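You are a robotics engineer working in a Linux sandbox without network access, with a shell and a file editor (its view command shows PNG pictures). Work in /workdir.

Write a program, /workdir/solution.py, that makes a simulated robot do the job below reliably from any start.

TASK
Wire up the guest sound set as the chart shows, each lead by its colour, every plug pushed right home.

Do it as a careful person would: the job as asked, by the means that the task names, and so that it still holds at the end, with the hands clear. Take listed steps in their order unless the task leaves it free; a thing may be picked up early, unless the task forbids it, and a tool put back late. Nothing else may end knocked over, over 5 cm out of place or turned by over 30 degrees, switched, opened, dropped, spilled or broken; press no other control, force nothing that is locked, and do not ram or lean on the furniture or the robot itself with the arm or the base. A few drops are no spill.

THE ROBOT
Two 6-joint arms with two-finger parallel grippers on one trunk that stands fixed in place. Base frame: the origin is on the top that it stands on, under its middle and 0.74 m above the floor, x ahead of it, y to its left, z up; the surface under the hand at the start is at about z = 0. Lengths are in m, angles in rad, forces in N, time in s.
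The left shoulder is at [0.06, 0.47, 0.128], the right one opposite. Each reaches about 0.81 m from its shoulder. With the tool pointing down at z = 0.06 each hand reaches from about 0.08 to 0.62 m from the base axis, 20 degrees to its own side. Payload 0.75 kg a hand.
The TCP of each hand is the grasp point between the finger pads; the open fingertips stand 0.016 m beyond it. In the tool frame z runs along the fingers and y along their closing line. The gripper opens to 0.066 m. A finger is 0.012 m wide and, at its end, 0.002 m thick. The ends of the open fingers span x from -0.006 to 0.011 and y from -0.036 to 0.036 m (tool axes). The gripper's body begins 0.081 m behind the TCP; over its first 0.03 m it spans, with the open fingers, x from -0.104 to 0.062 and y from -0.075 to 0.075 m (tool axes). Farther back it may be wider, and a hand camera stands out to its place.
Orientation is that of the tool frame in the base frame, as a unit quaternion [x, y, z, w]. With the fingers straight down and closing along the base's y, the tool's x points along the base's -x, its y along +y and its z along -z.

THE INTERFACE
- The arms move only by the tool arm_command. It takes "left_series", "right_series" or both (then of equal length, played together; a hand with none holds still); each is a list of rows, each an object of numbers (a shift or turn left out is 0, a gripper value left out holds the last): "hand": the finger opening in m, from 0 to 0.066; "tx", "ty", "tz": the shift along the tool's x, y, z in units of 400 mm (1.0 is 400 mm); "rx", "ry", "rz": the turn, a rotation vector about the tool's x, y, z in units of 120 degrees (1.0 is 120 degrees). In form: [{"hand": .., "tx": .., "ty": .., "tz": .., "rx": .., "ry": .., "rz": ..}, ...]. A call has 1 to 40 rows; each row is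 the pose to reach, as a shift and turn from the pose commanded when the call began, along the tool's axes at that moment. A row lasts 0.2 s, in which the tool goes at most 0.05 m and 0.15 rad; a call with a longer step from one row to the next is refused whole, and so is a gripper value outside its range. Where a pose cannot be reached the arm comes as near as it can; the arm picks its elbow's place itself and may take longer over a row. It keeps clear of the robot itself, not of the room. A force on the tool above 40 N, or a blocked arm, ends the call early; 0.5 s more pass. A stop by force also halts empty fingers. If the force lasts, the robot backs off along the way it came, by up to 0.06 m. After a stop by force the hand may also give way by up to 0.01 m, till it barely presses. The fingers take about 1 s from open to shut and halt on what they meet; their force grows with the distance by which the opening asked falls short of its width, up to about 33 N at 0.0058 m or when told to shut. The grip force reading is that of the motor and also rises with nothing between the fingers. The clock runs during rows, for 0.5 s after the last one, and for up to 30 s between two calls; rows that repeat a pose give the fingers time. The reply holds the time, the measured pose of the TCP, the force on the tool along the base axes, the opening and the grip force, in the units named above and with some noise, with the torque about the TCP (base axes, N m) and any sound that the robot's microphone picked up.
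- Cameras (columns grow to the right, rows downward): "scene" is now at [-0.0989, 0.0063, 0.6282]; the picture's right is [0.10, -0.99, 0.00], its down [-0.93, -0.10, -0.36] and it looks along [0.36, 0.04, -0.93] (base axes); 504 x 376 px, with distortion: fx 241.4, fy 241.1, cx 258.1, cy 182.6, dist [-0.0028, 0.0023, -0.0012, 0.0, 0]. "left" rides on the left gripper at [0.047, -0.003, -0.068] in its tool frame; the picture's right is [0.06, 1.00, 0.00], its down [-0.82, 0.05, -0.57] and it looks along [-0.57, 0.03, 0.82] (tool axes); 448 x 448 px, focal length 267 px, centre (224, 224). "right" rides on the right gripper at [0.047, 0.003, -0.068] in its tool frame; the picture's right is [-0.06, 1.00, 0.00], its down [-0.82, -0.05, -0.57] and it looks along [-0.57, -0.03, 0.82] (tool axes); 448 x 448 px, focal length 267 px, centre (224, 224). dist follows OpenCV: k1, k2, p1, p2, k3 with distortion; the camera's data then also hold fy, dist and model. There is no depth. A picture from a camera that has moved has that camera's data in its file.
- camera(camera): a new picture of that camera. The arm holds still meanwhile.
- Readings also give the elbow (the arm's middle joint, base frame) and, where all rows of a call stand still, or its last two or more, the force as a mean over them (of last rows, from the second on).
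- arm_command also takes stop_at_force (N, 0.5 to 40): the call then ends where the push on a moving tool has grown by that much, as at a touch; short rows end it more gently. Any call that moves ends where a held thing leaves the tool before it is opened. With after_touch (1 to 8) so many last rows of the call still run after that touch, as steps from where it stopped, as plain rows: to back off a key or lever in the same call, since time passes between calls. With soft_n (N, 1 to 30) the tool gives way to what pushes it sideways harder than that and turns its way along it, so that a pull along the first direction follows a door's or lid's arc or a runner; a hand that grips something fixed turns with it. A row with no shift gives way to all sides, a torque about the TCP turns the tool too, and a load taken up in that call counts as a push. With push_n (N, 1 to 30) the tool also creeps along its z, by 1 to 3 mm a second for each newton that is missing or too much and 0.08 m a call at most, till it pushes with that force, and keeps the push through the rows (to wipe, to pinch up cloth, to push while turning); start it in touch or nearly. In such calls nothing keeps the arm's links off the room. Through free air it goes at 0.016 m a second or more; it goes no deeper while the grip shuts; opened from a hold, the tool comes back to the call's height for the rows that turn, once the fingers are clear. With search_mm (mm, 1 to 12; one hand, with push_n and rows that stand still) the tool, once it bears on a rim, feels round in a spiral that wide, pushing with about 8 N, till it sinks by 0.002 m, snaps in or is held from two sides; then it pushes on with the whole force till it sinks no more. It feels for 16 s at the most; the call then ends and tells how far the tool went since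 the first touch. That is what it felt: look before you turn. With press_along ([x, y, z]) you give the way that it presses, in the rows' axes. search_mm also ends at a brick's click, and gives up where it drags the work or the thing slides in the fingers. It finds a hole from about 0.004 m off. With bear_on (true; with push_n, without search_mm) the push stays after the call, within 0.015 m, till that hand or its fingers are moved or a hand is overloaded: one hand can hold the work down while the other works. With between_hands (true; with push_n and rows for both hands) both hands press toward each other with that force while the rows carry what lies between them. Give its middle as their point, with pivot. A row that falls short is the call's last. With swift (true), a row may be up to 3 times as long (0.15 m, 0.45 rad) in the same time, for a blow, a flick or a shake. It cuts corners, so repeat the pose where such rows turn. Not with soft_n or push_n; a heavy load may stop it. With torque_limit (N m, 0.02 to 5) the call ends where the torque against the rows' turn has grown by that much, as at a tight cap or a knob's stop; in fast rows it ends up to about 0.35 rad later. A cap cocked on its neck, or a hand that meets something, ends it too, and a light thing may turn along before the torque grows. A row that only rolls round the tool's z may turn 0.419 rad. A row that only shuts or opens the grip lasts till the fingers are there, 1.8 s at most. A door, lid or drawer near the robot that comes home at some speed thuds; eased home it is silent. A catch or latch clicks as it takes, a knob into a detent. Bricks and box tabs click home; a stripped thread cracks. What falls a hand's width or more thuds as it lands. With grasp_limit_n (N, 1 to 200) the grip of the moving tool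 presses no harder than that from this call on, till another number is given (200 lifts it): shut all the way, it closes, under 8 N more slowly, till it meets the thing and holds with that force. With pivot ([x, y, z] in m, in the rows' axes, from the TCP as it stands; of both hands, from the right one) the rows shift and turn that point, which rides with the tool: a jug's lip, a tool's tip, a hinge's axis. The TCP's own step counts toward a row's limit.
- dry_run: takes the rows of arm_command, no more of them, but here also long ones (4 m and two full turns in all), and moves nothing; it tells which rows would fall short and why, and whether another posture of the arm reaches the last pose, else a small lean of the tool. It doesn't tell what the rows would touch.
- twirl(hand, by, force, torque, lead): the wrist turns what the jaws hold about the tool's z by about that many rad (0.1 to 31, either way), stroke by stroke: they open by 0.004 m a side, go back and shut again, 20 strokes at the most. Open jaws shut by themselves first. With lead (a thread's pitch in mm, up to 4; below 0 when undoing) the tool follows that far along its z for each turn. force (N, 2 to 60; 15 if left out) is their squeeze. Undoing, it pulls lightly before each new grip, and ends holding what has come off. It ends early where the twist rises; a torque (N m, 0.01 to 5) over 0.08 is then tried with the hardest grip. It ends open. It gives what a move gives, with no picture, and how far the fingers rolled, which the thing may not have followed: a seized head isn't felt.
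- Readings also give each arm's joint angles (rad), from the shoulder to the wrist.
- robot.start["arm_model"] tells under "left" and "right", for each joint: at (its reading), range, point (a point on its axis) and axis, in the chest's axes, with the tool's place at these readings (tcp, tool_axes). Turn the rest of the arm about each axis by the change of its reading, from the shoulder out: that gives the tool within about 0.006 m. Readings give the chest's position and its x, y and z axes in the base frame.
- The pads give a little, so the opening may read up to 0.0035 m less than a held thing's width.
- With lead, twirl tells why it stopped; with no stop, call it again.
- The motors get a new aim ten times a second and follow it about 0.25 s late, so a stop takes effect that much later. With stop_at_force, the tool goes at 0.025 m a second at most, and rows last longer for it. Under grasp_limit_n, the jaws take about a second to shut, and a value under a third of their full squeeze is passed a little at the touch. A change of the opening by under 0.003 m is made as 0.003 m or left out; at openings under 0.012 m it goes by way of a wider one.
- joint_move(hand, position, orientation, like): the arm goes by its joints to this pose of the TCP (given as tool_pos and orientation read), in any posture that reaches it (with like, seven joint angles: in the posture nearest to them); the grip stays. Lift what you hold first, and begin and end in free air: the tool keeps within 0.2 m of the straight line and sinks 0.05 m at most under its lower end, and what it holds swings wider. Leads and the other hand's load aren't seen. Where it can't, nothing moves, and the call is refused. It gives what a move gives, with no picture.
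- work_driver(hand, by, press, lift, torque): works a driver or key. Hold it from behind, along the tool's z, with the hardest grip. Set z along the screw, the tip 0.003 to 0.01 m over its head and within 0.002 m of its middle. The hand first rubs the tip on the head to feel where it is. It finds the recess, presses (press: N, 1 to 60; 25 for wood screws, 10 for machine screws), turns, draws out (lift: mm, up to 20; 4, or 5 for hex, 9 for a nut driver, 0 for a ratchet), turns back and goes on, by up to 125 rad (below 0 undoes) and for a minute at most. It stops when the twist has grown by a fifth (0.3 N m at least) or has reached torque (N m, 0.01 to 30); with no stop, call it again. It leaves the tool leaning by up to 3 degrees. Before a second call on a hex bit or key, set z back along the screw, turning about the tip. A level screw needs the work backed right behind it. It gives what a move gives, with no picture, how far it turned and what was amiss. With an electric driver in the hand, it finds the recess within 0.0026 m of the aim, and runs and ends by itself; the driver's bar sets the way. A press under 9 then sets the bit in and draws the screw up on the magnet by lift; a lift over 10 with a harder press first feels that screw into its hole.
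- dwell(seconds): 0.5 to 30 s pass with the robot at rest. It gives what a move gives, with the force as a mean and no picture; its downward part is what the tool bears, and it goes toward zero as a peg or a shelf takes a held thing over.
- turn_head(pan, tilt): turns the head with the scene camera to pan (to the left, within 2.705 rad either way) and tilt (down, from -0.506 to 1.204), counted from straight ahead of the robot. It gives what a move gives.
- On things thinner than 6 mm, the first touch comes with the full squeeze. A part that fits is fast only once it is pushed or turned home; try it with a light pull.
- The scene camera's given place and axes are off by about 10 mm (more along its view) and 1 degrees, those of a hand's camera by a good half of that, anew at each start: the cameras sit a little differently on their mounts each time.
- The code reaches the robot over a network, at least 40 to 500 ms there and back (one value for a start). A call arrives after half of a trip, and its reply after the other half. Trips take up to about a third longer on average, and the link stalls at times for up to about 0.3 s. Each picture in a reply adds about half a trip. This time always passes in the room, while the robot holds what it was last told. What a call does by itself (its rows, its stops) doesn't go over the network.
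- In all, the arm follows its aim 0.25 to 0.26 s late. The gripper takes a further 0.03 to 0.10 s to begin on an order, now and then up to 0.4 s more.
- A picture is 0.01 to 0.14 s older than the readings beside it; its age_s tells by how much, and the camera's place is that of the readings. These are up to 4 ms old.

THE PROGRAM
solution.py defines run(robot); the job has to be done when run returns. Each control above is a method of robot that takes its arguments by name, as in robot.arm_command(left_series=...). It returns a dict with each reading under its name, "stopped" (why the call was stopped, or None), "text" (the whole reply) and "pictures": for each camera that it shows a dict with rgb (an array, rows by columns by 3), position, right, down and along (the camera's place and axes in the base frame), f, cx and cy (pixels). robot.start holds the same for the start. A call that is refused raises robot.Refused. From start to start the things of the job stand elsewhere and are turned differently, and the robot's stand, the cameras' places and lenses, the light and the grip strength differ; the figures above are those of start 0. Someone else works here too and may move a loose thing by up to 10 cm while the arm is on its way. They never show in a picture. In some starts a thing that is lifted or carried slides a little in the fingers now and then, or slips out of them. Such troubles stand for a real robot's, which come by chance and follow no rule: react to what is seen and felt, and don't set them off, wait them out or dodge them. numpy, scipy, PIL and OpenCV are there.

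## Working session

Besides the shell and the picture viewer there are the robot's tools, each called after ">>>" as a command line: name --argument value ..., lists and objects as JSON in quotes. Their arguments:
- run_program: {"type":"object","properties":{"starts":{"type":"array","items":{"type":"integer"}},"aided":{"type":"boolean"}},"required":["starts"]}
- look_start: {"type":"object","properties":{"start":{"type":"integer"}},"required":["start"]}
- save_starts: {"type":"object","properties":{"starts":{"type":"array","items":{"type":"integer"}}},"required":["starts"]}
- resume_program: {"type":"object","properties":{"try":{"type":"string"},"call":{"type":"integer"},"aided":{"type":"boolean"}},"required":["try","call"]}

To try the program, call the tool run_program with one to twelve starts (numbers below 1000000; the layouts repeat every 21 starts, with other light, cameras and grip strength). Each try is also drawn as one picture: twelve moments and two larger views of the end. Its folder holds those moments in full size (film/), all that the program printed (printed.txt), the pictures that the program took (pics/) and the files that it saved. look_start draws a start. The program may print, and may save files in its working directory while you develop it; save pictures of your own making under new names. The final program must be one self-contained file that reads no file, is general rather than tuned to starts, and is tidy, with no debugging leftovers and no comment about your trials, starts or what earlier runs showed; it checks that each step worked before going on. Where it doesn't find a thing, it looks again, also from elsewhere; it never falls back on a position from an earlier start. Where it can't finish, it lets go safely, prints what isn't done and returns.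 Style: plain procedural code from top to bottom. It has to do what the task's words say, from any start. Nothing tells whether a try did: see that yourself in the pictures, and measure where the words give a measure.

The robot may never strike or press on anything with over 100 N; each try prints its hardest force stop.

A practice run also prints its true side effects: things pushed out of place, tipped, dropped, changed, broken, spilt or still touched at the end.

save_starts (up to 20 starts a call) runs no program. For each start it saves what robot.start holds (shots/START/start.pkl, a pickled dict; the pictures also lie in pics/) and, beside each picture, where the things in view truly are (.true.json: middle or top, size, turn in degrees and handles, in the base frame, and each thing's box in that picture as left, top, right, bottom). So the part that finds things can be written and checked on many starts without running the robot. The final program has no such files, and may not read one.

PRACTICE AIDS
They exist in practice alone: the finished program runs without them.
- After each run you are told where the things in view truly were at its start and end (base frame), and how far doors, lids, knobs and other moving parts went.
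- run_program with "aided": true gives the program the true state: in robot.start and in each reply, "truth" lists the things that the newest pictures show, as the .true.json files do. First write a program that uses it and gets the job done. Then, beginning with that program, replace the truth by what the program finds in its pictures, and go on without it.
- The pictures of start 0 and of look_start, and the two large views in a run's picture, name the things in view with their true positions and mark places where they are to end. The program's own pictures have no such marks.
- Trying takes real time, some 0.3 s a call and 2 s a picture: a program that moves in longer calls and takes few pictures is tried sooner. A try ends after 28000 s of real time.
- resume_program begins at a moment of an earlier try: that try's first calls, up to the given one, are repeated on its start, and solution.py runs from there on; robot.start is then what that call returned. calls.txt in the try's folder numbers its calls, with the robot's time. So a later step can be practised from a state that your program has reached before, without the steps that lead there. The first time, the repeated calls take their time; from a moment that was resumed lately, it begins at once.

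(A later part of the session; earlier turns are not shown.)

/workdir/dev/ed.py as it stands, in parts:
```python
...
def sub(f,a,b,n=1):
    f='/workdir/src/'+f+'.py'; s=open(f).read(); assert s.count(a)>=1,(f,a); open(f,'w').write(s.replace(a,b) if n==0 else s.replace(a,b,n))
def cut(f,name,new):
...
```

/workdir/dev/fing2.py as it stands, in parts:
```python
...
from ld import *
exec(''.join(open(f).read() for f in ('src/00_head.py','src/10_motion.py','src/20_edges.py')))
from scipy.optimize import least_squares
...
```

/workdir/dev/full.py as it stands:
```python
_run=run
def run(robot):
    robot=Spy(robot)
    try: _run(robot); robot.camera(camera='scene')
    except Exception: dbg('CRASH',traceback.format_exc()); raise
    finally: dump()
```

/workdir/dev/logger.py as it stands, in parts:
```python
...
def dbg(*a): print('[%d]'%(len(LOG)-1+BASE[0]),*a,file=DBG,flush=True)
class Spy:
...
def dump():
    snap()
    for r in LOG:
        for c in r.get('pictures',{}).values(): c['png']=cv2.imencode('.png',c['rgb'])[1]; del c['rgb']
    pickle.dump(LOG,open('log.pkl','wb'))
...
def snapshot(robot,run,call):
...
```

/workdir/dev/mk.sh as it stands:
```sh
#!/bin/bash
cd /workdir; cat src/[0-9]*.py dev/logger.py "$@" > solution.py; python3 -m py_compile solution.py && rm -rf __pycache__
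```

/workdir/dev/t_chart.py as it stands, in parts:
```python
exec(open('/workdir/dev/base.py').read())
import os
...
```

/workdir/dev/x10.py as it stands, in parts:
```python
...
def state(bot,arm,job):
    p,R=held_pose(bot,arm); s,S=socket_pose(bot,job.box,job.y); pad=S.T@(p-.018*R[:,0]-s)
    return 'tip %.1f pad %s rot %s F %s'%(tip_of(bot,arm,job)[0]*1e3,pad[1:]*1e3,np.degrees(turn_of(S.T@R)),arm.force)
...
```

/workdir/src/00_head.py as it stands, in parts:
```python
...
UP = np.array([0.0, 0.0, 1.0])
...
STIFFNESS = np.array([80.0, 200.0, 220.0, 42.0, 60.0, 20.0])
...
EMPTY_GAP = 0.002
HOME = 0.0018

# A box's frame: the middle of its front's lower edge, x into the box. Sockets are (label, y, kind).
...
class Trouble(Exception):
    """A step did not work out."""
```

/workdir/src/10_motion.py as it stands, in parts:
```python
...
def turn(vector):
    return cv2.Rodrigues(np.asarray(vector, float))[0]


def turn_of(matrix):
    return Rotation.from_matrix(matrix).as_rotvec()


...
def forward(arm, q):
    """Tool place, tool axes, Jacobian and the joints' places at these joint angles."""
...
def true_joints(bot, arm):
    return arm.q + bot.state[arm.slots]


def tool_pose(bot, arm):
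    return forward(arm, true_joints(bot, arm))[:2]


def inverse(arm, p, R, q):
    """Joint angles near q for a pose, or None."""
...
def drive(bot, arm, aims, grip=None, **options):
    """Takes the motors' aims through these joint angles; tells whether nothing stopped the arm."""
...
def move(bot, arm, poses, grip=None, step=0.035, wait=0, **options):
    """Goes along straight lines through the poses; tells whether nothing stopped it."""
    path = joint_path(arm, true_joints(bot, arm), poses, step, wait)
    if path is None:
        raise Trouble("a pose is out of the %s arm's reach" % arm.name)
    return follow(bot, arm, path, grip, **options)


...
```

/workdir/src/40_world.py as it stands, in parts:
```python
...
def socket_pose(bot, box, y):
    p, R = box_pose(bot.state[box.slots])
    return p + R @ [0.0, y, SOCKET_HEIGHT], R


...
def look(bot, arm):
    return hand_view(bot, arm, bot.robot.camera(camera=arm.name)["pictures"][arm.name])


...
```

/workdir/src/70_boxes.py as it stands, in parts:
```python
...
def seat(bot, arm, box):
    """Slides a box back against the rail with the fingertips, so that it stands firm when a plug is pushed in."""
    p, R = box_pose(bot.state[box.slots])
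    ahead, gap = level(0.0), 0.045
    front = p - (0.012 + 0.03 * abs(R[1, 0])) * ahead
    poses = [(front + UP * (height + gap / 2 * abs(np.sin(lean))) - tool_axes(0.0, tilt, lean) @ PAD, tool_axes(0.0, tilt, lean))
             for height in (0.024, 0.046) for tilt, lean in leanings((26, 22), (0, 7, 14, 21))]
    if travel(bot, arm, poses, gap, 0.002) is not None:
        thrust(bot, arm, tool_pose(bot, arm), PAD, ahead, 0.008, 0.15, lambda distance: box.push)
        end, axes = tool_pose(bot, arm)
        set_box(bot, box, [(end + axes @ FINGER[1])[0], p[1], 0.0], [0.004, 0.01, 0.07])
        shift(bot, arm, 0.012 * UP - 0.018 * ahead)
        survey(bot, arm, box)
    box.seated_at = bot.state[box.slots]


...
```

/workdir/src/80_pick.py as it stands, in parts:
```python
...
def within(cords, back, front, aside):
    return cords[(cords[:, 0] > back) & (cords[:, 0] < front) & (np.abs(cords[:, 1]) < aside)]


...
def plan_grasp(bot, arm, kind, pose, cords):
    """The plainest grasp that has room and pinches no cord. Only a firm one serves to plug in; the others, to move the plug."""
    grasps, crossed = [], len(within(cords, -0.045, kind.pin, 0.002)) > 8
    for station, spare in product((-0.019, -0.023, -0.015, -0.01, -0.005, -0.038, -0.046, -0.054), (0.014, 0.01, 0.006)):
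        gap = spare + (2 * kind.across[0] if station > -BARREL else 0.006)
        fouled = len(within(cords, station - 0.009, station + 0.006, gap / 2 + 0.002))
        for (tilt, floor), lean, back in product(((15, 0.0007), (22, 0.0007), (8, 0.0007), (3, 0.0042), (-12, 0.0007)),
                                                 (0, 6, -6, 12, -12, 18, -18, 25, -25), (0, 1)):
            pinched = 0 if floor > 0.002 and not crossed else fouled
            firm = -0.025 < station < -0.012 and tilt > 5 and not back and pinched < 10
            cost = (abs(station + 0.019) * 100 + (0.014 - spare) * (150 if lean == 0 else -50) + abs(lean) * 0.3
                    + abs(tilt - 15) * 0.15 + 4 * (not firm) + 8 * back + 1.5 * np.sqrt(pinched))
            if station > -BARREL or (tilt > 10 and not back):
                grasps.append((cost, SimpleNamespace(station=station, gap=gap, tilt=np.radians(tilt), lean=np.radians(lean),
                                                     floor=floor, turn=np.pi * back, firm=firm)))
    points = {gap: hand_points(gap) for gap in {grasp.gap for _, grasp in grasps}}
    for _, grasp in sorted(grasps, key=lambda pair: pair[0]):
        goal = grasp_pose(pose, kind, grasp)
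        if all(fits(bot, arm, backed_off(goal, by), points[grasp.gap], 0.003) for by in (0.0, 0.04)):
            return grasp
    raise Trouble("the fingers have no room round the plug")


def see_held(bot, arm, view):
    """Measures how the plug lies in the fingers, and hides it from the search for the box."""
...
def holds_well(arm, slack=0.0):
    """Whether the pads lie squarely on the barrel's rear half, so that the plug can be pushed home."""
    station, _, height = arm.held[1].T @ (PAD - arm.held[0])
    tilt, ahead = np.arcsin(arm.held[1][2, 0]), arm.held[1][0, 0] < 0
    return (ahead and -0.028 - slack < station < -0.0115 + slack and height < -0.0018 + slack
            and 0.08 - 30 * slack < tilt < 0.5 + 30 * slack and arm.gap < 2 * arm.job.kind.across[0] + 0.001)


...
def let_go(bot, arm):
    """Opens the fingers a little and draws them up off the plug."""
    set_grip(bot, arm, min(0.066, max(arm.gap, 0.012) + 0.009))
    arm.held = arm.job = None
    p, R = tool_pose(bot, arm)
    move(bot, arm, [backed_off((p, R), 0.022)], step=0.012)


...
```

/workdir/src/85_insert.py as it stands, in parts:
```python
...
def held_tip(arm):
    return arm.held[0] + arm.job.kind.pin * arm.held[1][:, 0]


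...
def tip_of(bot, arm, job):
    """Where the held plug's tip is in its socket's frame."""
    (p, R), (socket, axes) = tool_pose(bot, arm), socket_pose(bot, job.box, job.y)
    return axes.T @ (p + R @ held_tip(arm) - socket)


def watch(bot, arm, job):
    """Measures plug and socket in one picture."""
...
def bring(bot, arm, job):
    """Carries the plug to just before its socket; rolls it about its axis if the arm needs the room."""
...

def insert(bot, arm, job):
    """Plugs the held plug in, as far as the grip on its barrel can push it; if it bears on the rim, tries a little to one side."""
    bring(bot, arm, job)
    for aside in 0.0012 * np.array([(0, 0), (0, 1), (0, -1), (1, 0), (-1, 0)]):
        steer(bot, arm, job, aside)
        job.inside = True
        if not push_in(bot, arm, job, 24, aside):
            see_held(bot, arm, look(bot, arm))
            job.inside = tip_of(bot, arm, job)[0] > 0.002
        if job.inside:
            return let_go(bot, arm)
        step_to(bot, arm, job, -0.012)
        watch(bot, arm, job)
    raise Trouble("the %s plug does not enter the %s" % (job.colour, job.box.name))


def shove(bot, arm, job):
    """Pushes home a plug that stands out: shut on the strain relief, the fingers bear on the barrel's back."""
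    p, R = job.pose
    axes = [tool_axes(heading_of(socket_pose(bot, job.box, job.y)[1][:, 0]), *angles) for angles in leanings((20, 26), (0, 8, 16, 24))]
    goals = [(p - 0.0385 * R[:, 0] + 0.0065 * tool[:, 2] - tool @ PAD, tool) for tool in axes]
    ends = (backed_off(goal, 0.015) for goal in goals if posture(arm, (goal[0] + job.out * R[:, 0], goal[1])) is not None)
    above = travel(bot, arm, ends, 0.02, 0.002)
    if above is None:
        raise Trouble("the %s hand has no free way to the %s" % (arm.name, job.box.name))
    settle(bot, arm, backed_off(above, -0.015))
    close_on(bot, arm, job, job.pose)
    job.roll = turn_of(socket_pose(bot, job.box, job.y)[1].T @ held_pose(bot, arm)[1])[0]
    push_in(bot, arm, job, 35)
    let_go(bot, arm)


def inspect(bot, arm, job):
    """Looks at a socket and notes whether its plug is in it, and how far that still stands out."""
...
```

```bash
cd /workdir; cat > dev/t_bias.py <<'E'
import re,sys,glob,numpy as np
np.set_printoptions(precision=1,suppress=True)
for f in sorted(sum([glob.glob('/workdir/runs/%s*/dbg.txt'%a) for a in sys.argv[1:]],[])):
    cur=[];job=None;out=[]
    for l in open(f):
        if 'CONNECT' in l: job=l.split('CONNECT')[1].split()[:2]
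        m=re.search(r'push (\d+) tip \[(.*?)\] pad .* rot \[(.*?)\]',l)
        if m: cur.append([float(m[1])]+list(map(float,m[2].split()))+list(map(float,m[3].split())))
        if 'THRUST' in l:
            c=np.array(cur);cur=[]
            first=c[c[:,1]>-0.3][0] if (c[:,1]>-0.3).any() else c[-1]
            ins=c[(c[:,1]>3)]
            stall=(c[:,1]<2.2)&(c[:,0]>=3)
            out.append('%s %s %s first %s in %s end %s rot %s stall %d F %d'%(job[0][:3],job[1][:4],l.split()[-1][0],first[2:4],ins[:-1,2:4].mean(0) if len(ins)>1 else '-',c[-1,1:4],c[-1,4:],stall.sum(),c[:,0].max()))
    print(f.split('/')[-2]); print('\n'.join('  '+o for o in out))
E
python3 dev/t_bias.py 024
```

```text
024_start1
  red mic T first [-0.1 -0.4] in [-1.8  0.3] end [31.1 -2.7  1.7] rot [-0.7 -2.  -0.9] stall 0 F 16
  red audi T first [ 2.  -0.5] in [-0.7  1. ] end [29.9 -0.7  2.9] rot [ 0.2 -1.6 -0.3] stall 0 F 17
  yel jing T first [-1.2  0. ] in [-0.7 -0.8] end [17.1 -0.7 -0.5] rot [ 0.4 -0.4 -0.1] stall 0 F 13
  yel audi T first [0.7 0.8] in [-0.1 -0.6] end [16.2  0.3 -0.1] rot [-0.1 -0.6  0. ] stall 0 F 15
  blu head T first [0.7 0.5] in [-0.2 -0.3] end [32.2 -0.6  0.2] rot [-0.2 -1.2  0.3] stall 0 F 17
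  blu audi T first [2.6 0.5] in [-0.   1.3] end [31.1  0.6  0.8] rot [ 0.3 -0.8  0.3] stall 2 F 13
  pur fiel T first [ 0.5 -0.2] in [-0.4 -0.4] end [ 9.3 -0.2 -0.5] rot [-0.3 -0.2  0.6] stall 0 F 12
  pur audi T first [0.2 1.2] in [-0.6 -0.2] end [9.1 0.2 0.6] rot [-0.4 -0.4  0.6] stall 3 F 15
024_start10
  red mic T first [0.6 0.3] in [-0.1  0.3] end [30.7  0.  -0.1] rot [ 0.6  0.  -0.5] stall 0 F 16
  red audi T first [-0.2  0.5] in [-0.1  1. ] end [29.9 -0.5  1.4] rot [-0.1 -0.9 -0.3] stall 0 F 14
  yel jing T first [-0.9  1.4] in [-0.3 -0.8] end [17.5 -0.3  0.1] rot [-0.3 -0.6 -0. ] stall 0 F 13
  yel audi T first [-0.1  0.5] in [-0.1 -0.6] end [15.5 -0.6 -0.2] rot [-0.2 -0.4 -0.6] stall 0 F 16
  blu head T first [0.3 1. ] in [1. 1.] end [32.4  0.9  1.1] rot [ 0.  -0.3  0.7] stall 0 F 13
  blu audi T first [-0.1 -1.3] in [0.1 0.6] end [30.3 -0.2  1.3] rot [ 0.  -1.2  0.1] stall 0 F 16
  pur fiel T first [ 0.3 -1. ] in [-0.4 -0.8] end [ 8.6 -0.9 -0.7] rot [-0.5  0.2  0.5] stall 0 F 14
  pur audi T first [-1.2 -1.3] in [ 0.1 -0.6] end [ 9.6  0.3 -1.2] rot [ 0.3 -0.3  0.4] stall 0 F 16
024_start2
  red mic T first [-0.5  0.9] in [-1.8 -0. ] end [32.2 -1.8 -0.6] rot [-0.5 -0.4 -0.8] stall 0 F 14
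  red audi T first [1.  0.9] in [-1.2  0.5] end [31.  -0.5  0.1] rot [-0.1 -1.2 -0.3] stall 0 F 15
  yel jing T first [1.5 0.6] in [-0.3 -1.1] end [15.8 -0.4 -1.5] rot [ 0.1 -0.5 -0.2] stall 0 F 13
  yel audi T first [-1.2  1.8] in [-1.2 -0.1] end [16.7 -1.2  0.6] rot [ 0.2 -0.5 -0.6] stall 0 F 17
  blu head T first [2.2 0.4] in [-0.2 -1.2] end [31.1 -0.5 -2.7] rot [ 0.1 -0.3  0.5] stall 0 F 12
  blu audi T first [-0.3 -0.2] in [-0.4 -0.2] end [31.1 -0.1 -0.9] rot [-0.6  0.3  0.4] stall 0 F 14
  pur fiel T first [-0.7 -1.5] in [ 0.2 -1. ] end [10.5  0.2 -1. ] rot [0.4 0.4 0.5] stall 0 F 14
  pur audi T first [-0.4 -1.5] in [-1.4 -1.6] end [10.1 -1.2 -1.4] rot [-0.4 -0.6  0. ] stall 3 F 14
024_start4
  red mic T first [-0.5  0.3] in [-0.8  0.3] end [30.7 -0.6 -0.3] rot [ 0.3 -0.4 -0.5] stall 0 F 15
  red audi T first [-0.2  2. ] in [-0.6  1.1] end [30.5 -1.1  2. ] rot [-0.2 -0.8 -0.6] stall 0 F 19
  yel jing T first [-0.2  0.6] in [-0.5 -1.3] end [16.  -0.3 -1.4] rot [-0.6 -0.2 -1.2] stall 0 F 14
  yel audi T first [0.3 0.2] in [-0.8  0.3] end [15.  -0.1  0.7] rot [ 0.5 -0.1 -0.4] stall 0 F 16
  blu head T first [1.  0.2] in [0.5 0.2] end [31.5 -0.  -1. ] rot [-0.1 -0.1  0.8] stall 0 F 16
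  blu audi T first [1.1 0.7] in [0.4 0.8] end [31.3 -0.6 -0.2] rot [ 0.1 -0.7  0.1] stall 0 F 14
  pur fiel T first [-0.1  0.5] in [0.1 0.5] end [10.   0.7  0.9] rot [-0.1 -1.1  0.6] stall 0 F 9
  pur audi F first [ 0.7 -0.4] in - end [ 1.  -0.3 -0.2] rot [-1.   0.1  0.6] stall 4 F 12
  pur audi F first [1.8 1.1] in - end [0.2 2.3 1. ] rot [-0.1  0.   0.7] stall 4 F 12
  pur audi F first [ 0.8 -0.8] in - end [ 1.1  0.7 -0.4] rot [-0.2  0.4  0.2] stall 4 F 12
  pur audi F first [1.8 0.6] in - end [ 0.6  1.1 -0.7] rot [-0.7  0.3  0.4] stall 4 F 13
  pur audi T first [-0.3 -0.8] in [-1.1 -1. ] end [10.  -1.5 -0.9] rot [-0.2  0.1  0.5] stall 0 F 16
024_start5
  red mic T first [1.6 0.2] in [-0.1  0. ] end [29.5 -0.5 -0. ] rot [ 0.3 -0.3  0. ] stall 0 F 12
  red audi T first [ 0.5 -1.1] in [0.1 0.2] end [30.3  0.1  0.7] rot [ 0.3 -1.  -0.4] stall 1 F 16
  yel jing T first [0.8 0.5] in [ 0.5 -1.4] end [17.2  0.1 -1.4] rot [-0.2 -0.2  0.2] stall 0 F 14
  yel audi T first [0.6 0.2] in [ 0.8 -0.4] end [15.5  0.5  0.7] rot [ 0.  -0.9 -0.1] stall 0 F 17
  blu head T first [ 0.3 -1.3] in [ 0.4 -0.5] end [31.6 -0.1 -0.2] rot [-0.1  0.1  0.3] stall 0 F 16
  blu audi T first [-0.3  0.6] in [0.4 0.8] end [30.9 -0.2  0.8] rot [ 0.  -1.4  0.5] stall 0 F 14
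  pur fiel T first [ 1.1 -0.5] in [ 0.3 -0.2] end [10.   0.1 -0.3] rot [-0.  -0.   0.1] stall 0 F 13
  pur audi F first [ 0.2 -1. ] in - end [ 3.6 -0.1 -1.3] rot [-0.2  0.2  0.6] stall 3 F 13
  pur audi F first [-1.5 -2.7] in - end [ 2.3  0.5 -3.3] rot [ 7.7  0.1 -0.1] stall 3 F 12
  pur audi F first [ 0.9 -1.3] in - end [ 1.8  0.9 -1.3] rot [ 7.6 -0.   0.4] stall 0 F 2
  pur audi F first [1.6 1.1] in - end [0.2 1.2 1. ] rot [-1.   0.5  0.4] stall 4 F 13
  pur audi T first [-0.9  1.4] in [-0.4 -0.4] end [10.3 -0.4 -0.1] rot [-0.6 -0.7  0.8] stall 0 F 16
024_start6
  red mic T first [-0.4  0.1] in [-0.6 -0.8] end [31.7 -1.1 -1.5] rot [-0.1 -0.1 -1.2] stall 0 F 16
  red audi T first [1.1 0.2] in [-0.4  0.8] end [31.2 -0.4  0.4] rot [ 0.5 -0.4 -0.8] stall 0 F 20
  yel jing T first [0.6 0.8] in [-0.4 -1. ] end [17.1 -0.6 -0.1] rot [ 0.3 -0.4 -0.5] stall 0 F 13
  yel audi F first [-3.7  2. ] in - end [ 1.3 -3.2  0.9] rot [-0.2  0.1 -0.7] stall 5 F 15
  yel audi T first [-0.7  2. ] in [-0.5  0.3] end [18.8 -0.8  1. ] rot [-0.1 -0.6 -0.7] stall 0 F 21
  blu head T first [-0.7  0.2] in [0.2 0.3] end [30.   0.3 -0. ] rot [-0.2 -0.6  0.8] stall 0 F 17
  blu audi T first [-0.6 -0. ] in [0.3 1.5] end [30.5 -0.1  1.5] rot [ 0.2 -1.1  0.3] stall 0 F 17
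  pur fiel T first [ 1.2 -0.1] in [ 1.  -0.1] end [ 9.3  0.5 -0. ] rot [-0.1 -0.7  0.5] stall 0 F 15
  pur audi T first [-1.2  0.3] in [ 0.9 -0.1] end [ 9.4 -0.   0.7] rot [-0.3 -0.8  1.1] stall 1 F 16
```

```bash
cd /workdir; grep -l "search_mm" dev/*.py runs/*/calls.txt 2>/dev/null | head
```

```text
(no output)
```

```bash
cd /workdir; cat dev/ed.py; cat dev/only.py dev/c.py; awk -F'[][]' '$2>=486 && $2<=497' runs/024_start4/dbg.txt | cut -c1-170; awk -F'[][]' '$2>=384 && $2<=394' runs/024_start5/dbg.txt | cut -c1-100
```

```text
import re
def sub(f,a,b,n=1):
    f='/workdir/src/'+f+'.py'; s=open(f).read(); assert s.count(a)>=1,(f,a); open(f,'w').write(s.replace(a,b) if n==0 else s.replace(a,b,n))
def cut(f,name,new):
    f='/workdir/src/'+f+'.py'; s=open(f).read(); m=re.search(r'^def %s\(.*?(?=^\n\ndef |^\n\n# ---|\Z)'%name,s,re.S|re.M); assert m,(f,name)
    tail=s[m.end():]; new=new.strip('\n')
    open(f,'w').write(s[:m.start()]+(new+'\n'+(tail if tail.strip() else '\n\n') if new else tail.lstrip('\n')))
_rc=read_chart
def read_chart(bot): return [j for j in _rc(bot) if j.colour in ONLY]
def run(robot):
    robot=Spy(robot)
    try:
        bot=new_bot(robot); prepare(bot)
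        for job in bot.jobs:
            if not attempt(bot,connect,job): recover(bot,job.arm)
    except Exception: dbg('CRASH',traceback.format_exc()); raise
    finally: dump()
ONLY=('red','blue')
[487]   HELD st -17.0 dep 4.1 tilt 18.1 yaw -0.3 roll -0.2 gap 16.8 True
[489]   watch tip [-25.1  -1.   -1. ] [ 0.1 -0.3 -0.1] st -17.0 dep 4.1 tilt 17.6 yaw -0.2 roll 0.1 gap 16.8 (37, 37) ((15, 21), (28, 28), (16, 16)) F [1.2 0.4 2.5]
[491]   watch tip [-14.   -0.4  -0.4] [-0.2 -0.2  0.2] st -16.9 dep 4.1 tilt 17.6 yaw -0.2 roll 0.2 gap 16.8 (37, 37) ((14, 19), (20, 20), (16, 16)) F [-3.3 -5.4 -0.1]
[493]   watch tip [-6.7  0.3  0.1] [-0.3 -0.1  0.2] st -16.9 dep 4.2 tilt 17.8 yaw -0.3 roll 0.3 gap 16.8 (37, 37) ((13, 18), (15, 15), (10, 10)) F [-2.6 -6.2 -0.6]
[495]   watch tip [-4.   0.1 -0.6] [-0.3 -0.1  0.3] st -16.8 dep 4.2 tilt 17.8 yaw -0.2 roll 0.2 gap 16.8 (37, 37) ((13, 18), (15, 15), (8, 8)) F [-3.1 -6.1 -0.6]
[496]     push 0 tip [-1.6  0.5  0.7] pad [0.3 0.7] rot [-0.1 -0.1  0.4] F [-3.5 -5.3 -0.6]
[497]     push 0 tip [ 0.3  0.7 -0.4] pad [ 0.5 -0.3] rot [-0.2  0.1  0.4] F [-3.5 -4.7  0.3]
[384]   HELD st -15.9 dep 2.8 tilt 15.4 yaw -1.0 roll -0.1 gap 16.9 True
[386]   watch tip [-25.7   0.5   1.9] [ 0.2 -0.6  0.2] st -16.0 dep 2.8 tilt 14.7 yaw -0.8 roll 0.0 
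[388]   watch tip [-14.2   0.4   0. ] [ 0.4 -0.4  0.1] st -16.0 dep 2.8 tilt 15.0 yaw -0.8 roll 0.1 
[390]   watch tip [-7.5  0.7  0.3] [ 0.6 -0.5  0.2] st -15.9 dep 2.8 tilt 14.9 yaw -0.8 roll -0.1 ga
[392]   watch tip [-4.5 -0.3  0.6] [ 0.2 -0.2  0.3] st -16.0 dep 2.7 tilt 15.2 yaw -0.8 roll 0.2 gap
[393]     push 0 tip [-2.3  0.  -1.3] pad [-0.1 -1.3] rot [ 0.1 -0.1  0.2] F [-3.9 -6.1  0.4]
[394]     push 0 tip [ 0.6  0.2 -1. ] pad [ 0. -1.] rot [ 0.1 -0.1  0.3] F [-4.5 -7.7  0.1]
```

```bash
cd /workdir; cp -r src src_024; cat > /tmp/e.py <<'E'
import sys; sys.path.insert(0,'/workdir/dev')
from ed import *
cut('10_motion','thrust','''
def spiral(arm, jacobian, way):
    """Changes of the motors' aims that take the tool round the line of its way, a little outward and back in."""
    angle = np.linspace(0, 6 * np.pi, 36)[:, None]
    shifts = 0.0018 * np.sin(angle / 6) * (np.cos(angle) * np.cross(way, UP) + np.sin(angle) * UP)
    turns = np.linalg.solve(jacobian, np.c_[shifts, 0 * shifts].T).T
    return turns + arm.band * np.clip(np.gradient(turns, axis=0) / 0.0004, -1, 1)


def thrust(bot, arm, start, point, way, stride, far, most, mouth=-np.inf):
    """Pushes a point of the tool (tool frame) along a way that begins at a pose; tells whether something snapped.

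    It ends at a snap, after going so far, or where the most force gets no farther. If it is held up before the
    mouth of a hole, it pushes lightly and feels round for it. The soft joints are aimed at the straight line,
    each strained by just its share of the force, so that the hand does not push sideways.
    """
    def come():
        p, R = tool_pose(bot, arm)
        return (p + R @ point - start[0] - start[1] @ point) @ way

    done, force, snapped = come(), 0.0, False
    for _ in range(40):
        q = inverse(arm, start[0] + (done + stride) * way, start[1], true_joints(bot, arm))
        if q is None:
            break
        jacobian = forward(arm, q)[2]
        strain = jacobian.T @ np.r_[way, np.cross(start[1] @ point, way)] * force / STIFFNESS
        leads = [arm.band * np.clip(2 * np.linalg.solve(jacobian, np.r_[way, 0.0, 0.0, 0.0]), -1, 1)]
        if done < mouth and force > 2.5:
            leads = spiral(arm, jacobian, way)
        free = drive(bot, arm, q - bot.state[arm.slots] + strain + leads)
        last, done, snapped = done, come(), "snap" in bot.heard
        force = max(0.0, force + 3 * (last + stride - done) / stride)
        if snapped or not free or done > far or force > (8 if done < mouth else most):
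            break
    drive(bot, arm, np.linspace(arm.aim, arm.q, 4)[1:])
    return snapped
''')
sub('70_boxes','lambda distance: box.push','box.push')
cut('85_insert','aim','''
def aim(bot, arm, job, depth):
    """The tool's pose that puts the held plug's tip this deep into its socket. A very small turn is not worth making."""
    (p, R), axes = socket_pose(bot, job.box, job.y), tool_pose(bot, arm)[1]
    wanted = R @ turn([job.roll, 0.0, 0.0]) @ arm.held[1].T
    axes = axes if np.linalg.norm(turn_of(wanted @ axes.T)) < 0.014 else wanted
    return p + depth * R[:, 0] - axes @ held_tip(arm), axes
''')
cut('85_insert','step_to','''
def step_to(bot, arm, job, depth):
    move(bot, arm, [aim(bot, arm, job, depth)], step=0.012)
''')
cut('85_insert','steer','''
def steer(bot, arm, job):
    """Brings the tip onto the socket's mouth. It always goes forward, since joints that turn back land less exactly."""
    for k in range(12):
        if not holds_well(arm, 0.0012):
            raise Trouble("the %s plug has slid in the fingers" % job.colour)
        depth = tip_of(bot, arm, job)[0]
        if depth > -0.0015:
            step_to(bot, arm, job, -0.014)
            depth = tip_of(bot, arm, job)[0]
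        step_to(bot, arm, job, depth + max(0.0012, -0.5 * depth - 0.0005))
        watch(bot, arm, job)
        tip = tip_of(bot, arm, job)
        if tip[0] > -0.006 and np.hypot(*tip[1:]) < 0.0007 + 0.00015 * k:
            return
    raise Trouble("the %s plug does not come onto its socket" % job.colour)
''')
cut('85_insert','push_in','''
def push_in(bot, arm, job, most, mouth):
    """Pushes the held plug along its socket's axis; tells whether it snapped home."""
    way = socket_pose(bot, job.box, job.y)[1][:, 0]
    return thrust(bot, arm, aim(bot, arm, job, 0.0), held_tip(arm), way, 0.0025, job.kind.pin + 0.005, most, mouth)
''')
cut('85_insert','insert','''
def insert(bot, arm, job):
    """Plugs the held plug in, as far as the grip on its barrel can push it, and lets go."""
    bring(bot, arm, job)
    for _ in range(4):
        steer(bot, arm, job)
        for _ in range(3):
            job.inside = True
            if push_in(bot, arm, job, 24, MOUTH):
                return let_go(bot, arm)
            see_held(bot, arm, look(bot, arm))
            depth = tip_of(bot, arm, job)[0]
            job.inside = depth > MOUTH
            if not job.inside or not holds_well(arm, 0.002):
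                break
        if depth > 0.5 * job.kind.pin:
            return let_go(bot, arm)
        step_to(bot, arm, job, -0.012)
        job.inside = False
        watch(bot, arm, job)
    raise Trouble("the %s plug does not enter the %s" % (job.colour, job.box.name))
''')
sub('85_insert','push_in(bot, arm, job, 35)','push_in(bot, arm, job, 35, -np.inf)')
sub('00_head','HOME = 0.0018\n','HOME, MOUTH = 0.0018, 0.0025\n')
E
python3 /tmp/e.py; cat > dev/r.py <<'E'
def run(robot):
    robot=Spy(robot)
    try:
        bot=snapshot(robot,RUN,CALL); STEP(bot)
    except Exception: dbg('CRASH',traceback.format_exc()); raise
    finally: dump()
E
cat > /tmp/r1.py <<'E'
RUN,CALL='024_start4',487
def STEP(bot):
    job=bot.jobs[-1]; insert(bot,job.arm,job); inspect(bot,job.arm,job)
E
dev/mk.sh dev/r.py /tmp/r1.py; sed -n 485,490p runs/024_start4/calls.txt | cut -c1-150
```

```text
485 632.9 s arm_command
486 634.4 s arm_command
487 634.5 s camera
488 638.7 s arm_command
489 638.8 s camera
490 640.5 s arm_command
```

>>> resume_program --try "024_start4" --call 487 --aided true

```text
start 4: the program ran to its end; ended at 674 s after 23 calls; force stops 0; side effects: none; picture: runs/025_start4/film.png
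truly, at the start (base frame, m): yellow lead middle [0.099, 0.192, 0.003]; yellow plug middle [0.097, 0.048, 0.006], turned -172.0 degrees; yellow plug middle [0.139, 0.054, 0.006], turned -172.0 degrees; red lead middle [0.219, 0.258, 0.003]; red plug middle [0.219, 0.106, 0.007], turned -172.0 degrees; red plug middle [0.26, 0.112, 0.007], turned -172.0 degrees; blue lead middle [0.297, -0.187, 0.041]; blue plug middle [0.254, -0.06, 0.007], turned -5.0 degrees; blue plug middle [0.297, -0.064, 0.007], turned -5.0 degrees; purple lead middle [0.211, -0.165, 0.003]; purple plug middle [0.131, -0.049, 0.006], turned 26.0 degrees; purple plug middle [0.169, -0.03, 0.006], turned 26.0 degrees; headphone amp middle [0.34, -0.186, 0.037], turned -99.0 degrees; audio interface middle [0.38, 0.01, 0.039], turned -90.0 degrees; wiring chart middle [0.536, -0.045, 0.139], turned -91.0 degrees; mic preamp middle [0.37, 0.199, 0.037], turned -90.0 degrees
truly, at the end (base frame, m): yellow lead middle [0.189, 0.217, 0.014]; yellow plug middle [0.318, 0.095, 0.03], turned -90.0 degrees; yellow plug middle [0.317, 0.336, 0.03], turned -90.0 degrees; red lead middle [0.182, 0.13, 0.012]; red plug middle [0.326, 0.04, 0.03], turned -90.0 degrees; red plug middle [0.326, 0.198, 0.03], turned -90.0 degrees; blue lead middle [0.219, -0.162, 0.019]; blue plug middle [0.326, -0.02, 0.03], turned -90.0 degrees; blue plug middle [0.326, -0.189, 0.03], turned -90.0 degrees; purple lead middle [0.193, -0.206, 0.013]; purple plug middle [0.316, -0.075, 0.03], turned -90.0 degrees; purple plug middle [0.316, -0.334, 0.03], turned -90.0 degrees; audio interface middle [0.381, 0.01, 0.039], turned -90.0 degrees; headphone amp middle [0.381, -0.189, 0.037], turned -90.0 degrees; wiring chart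 middle [0.536, -0.045, 0.139], turned -91.0 degrees; jingle player middle [0.381, 0.336, 0.032], turned -90.0 degrees
```

```bash
cd /workdir; cut -c1-130 runs/025_start4/dbg.txt
```

```text
[489]   watch tip [-25.9  -1.   -0.8] [-0.4 -0.3  0.2] st -16.9 dep 4.1 tilt 17.6 yaw -0.2 roll 0.2 gap 16.8 (37, 37) ((16, 19), (
[491]   watch tip [-13.7  -0.   -0.3] [-0.4 -0.2  0.4] st -16.9 dep 4.1 tilt 17.6 yaw -0.2 roll 0.3 gap 16.8 (37, 37) ((14, 18), (
[493]   watch tip [-7.1  0.2  0.2] [-0.4 -0.2  0.5] st -16.9 dep 4.1 tilt 17.6 yaw -0.2 roll 0.2 gap 16.8 (37, 37) ((13, 18), (15,
[495]   watch tip [-4.2  0.2 -0.6] [-0.3 -0.1  0.5] st -16.9 dep 4.1 tilt 17.7 yaw -0.2 roll 0.1 gap 16.8 (37, 37) ((13, 18), (15,
[496]     push 0 tip [-1.9  0.2  0.7] pad [-0.   0.6] rot [-0.3 -0.2  0.6] F [-2.3 -5.9  0.2]
[497]     push 0 tip [-0.   0.  -0.2] pad [-0.3 -0.2] rot [-0.3 -0.   0.7] F [-2.2 -3.4  0. ]
[498]     push 1 tip [ 1.1  0.4 -0. ] pad [ 0.2 -0. ] rot [-0.2 -0.1  0.5] F [-4.8 -6.4  0.1]
[499]     push 3 tip [1.8 0.4 0.1] pad [ 0.2 -0. ] rot [-0.3 -0.2  0.5] F [-4.8 -1.9  0.4]
[500]     push 5 tip [2.9 0.2 0.2] pad [-0.1  0.2] rot [-0.5 -0.2  0.7] F [-7.7 -3.3 -1.2]
[501]     push 6 tip [2.9 0.2 0.2] pad [-0.1  0.2] rot [-0.5 -0.2  0.6] F [-13.3  -9.5   1.6]
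[502]     push 9 tip [ 4.2 -0.1  0.3] pad [-0.4  0.2] rot [-0.5 -0.2  0.7] F [-13.7  -5.4   0.4]
[503]     push 11 tip [ 4.6 -0.3 -0.2] pad [-0.7 -0.3] rot [-0.8 -0.2  0.8] F [-16.3  -6.8   2. ]
[504]     push 13 tip [ 4.6 -0.3 -0.2] pad [-0.7 -0.3] rot [-0.8 -0.2  0.8] F [-18.   -7.7   0.7]
[505] HEARD snap
[505]     push 16 tip [ 8.9 -0.8 -0.5] pad [-1.2 -0.8] rot [-0.6 -0.6  0.8] F [-21.   -6.8  -1.1]
[506]     push 14 tip [ 9.2 -0.2  0.1] pad [-0.5 -0.2] rot [-0.4 -0.7  0.6] F [-0.1  2.2  0.6]
[506]   THRUST True
[510] see_box audio interface True ((47, 55), (13, 13), (0, 0)) 1.1 [335.3   7.6  -0.1]
[510] INSPECT purple audio interface True out -0.1 (62, 62) [(array([316., -75.,  30.]), -90.0, 90)] [(array([381.,  10.,  39.]), 
```

```bash
cd /workdir; cat > /tmp/e.py <<'E'
import sys; sys.path.insert(0,'/workdir/dev')
from ed import *
sub('80_pick','''    grasps, crossed = [], len(within(cords, -0.045, kind.pin, 0.002)) > 8
''','''    grasps, crossed = [], len(within(cords, -0.045, kind.pin, 0.002)) > 8
    over_cords = 0.006 if kind.flat else kind.across[1] - 0.0012
''')
sub('80_pick','(3, 0.0042)','(3, over_cords)')
E
python3 /tmp/e.py; dev/mk.sh dev/full.py
```

```text
(no output)
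```

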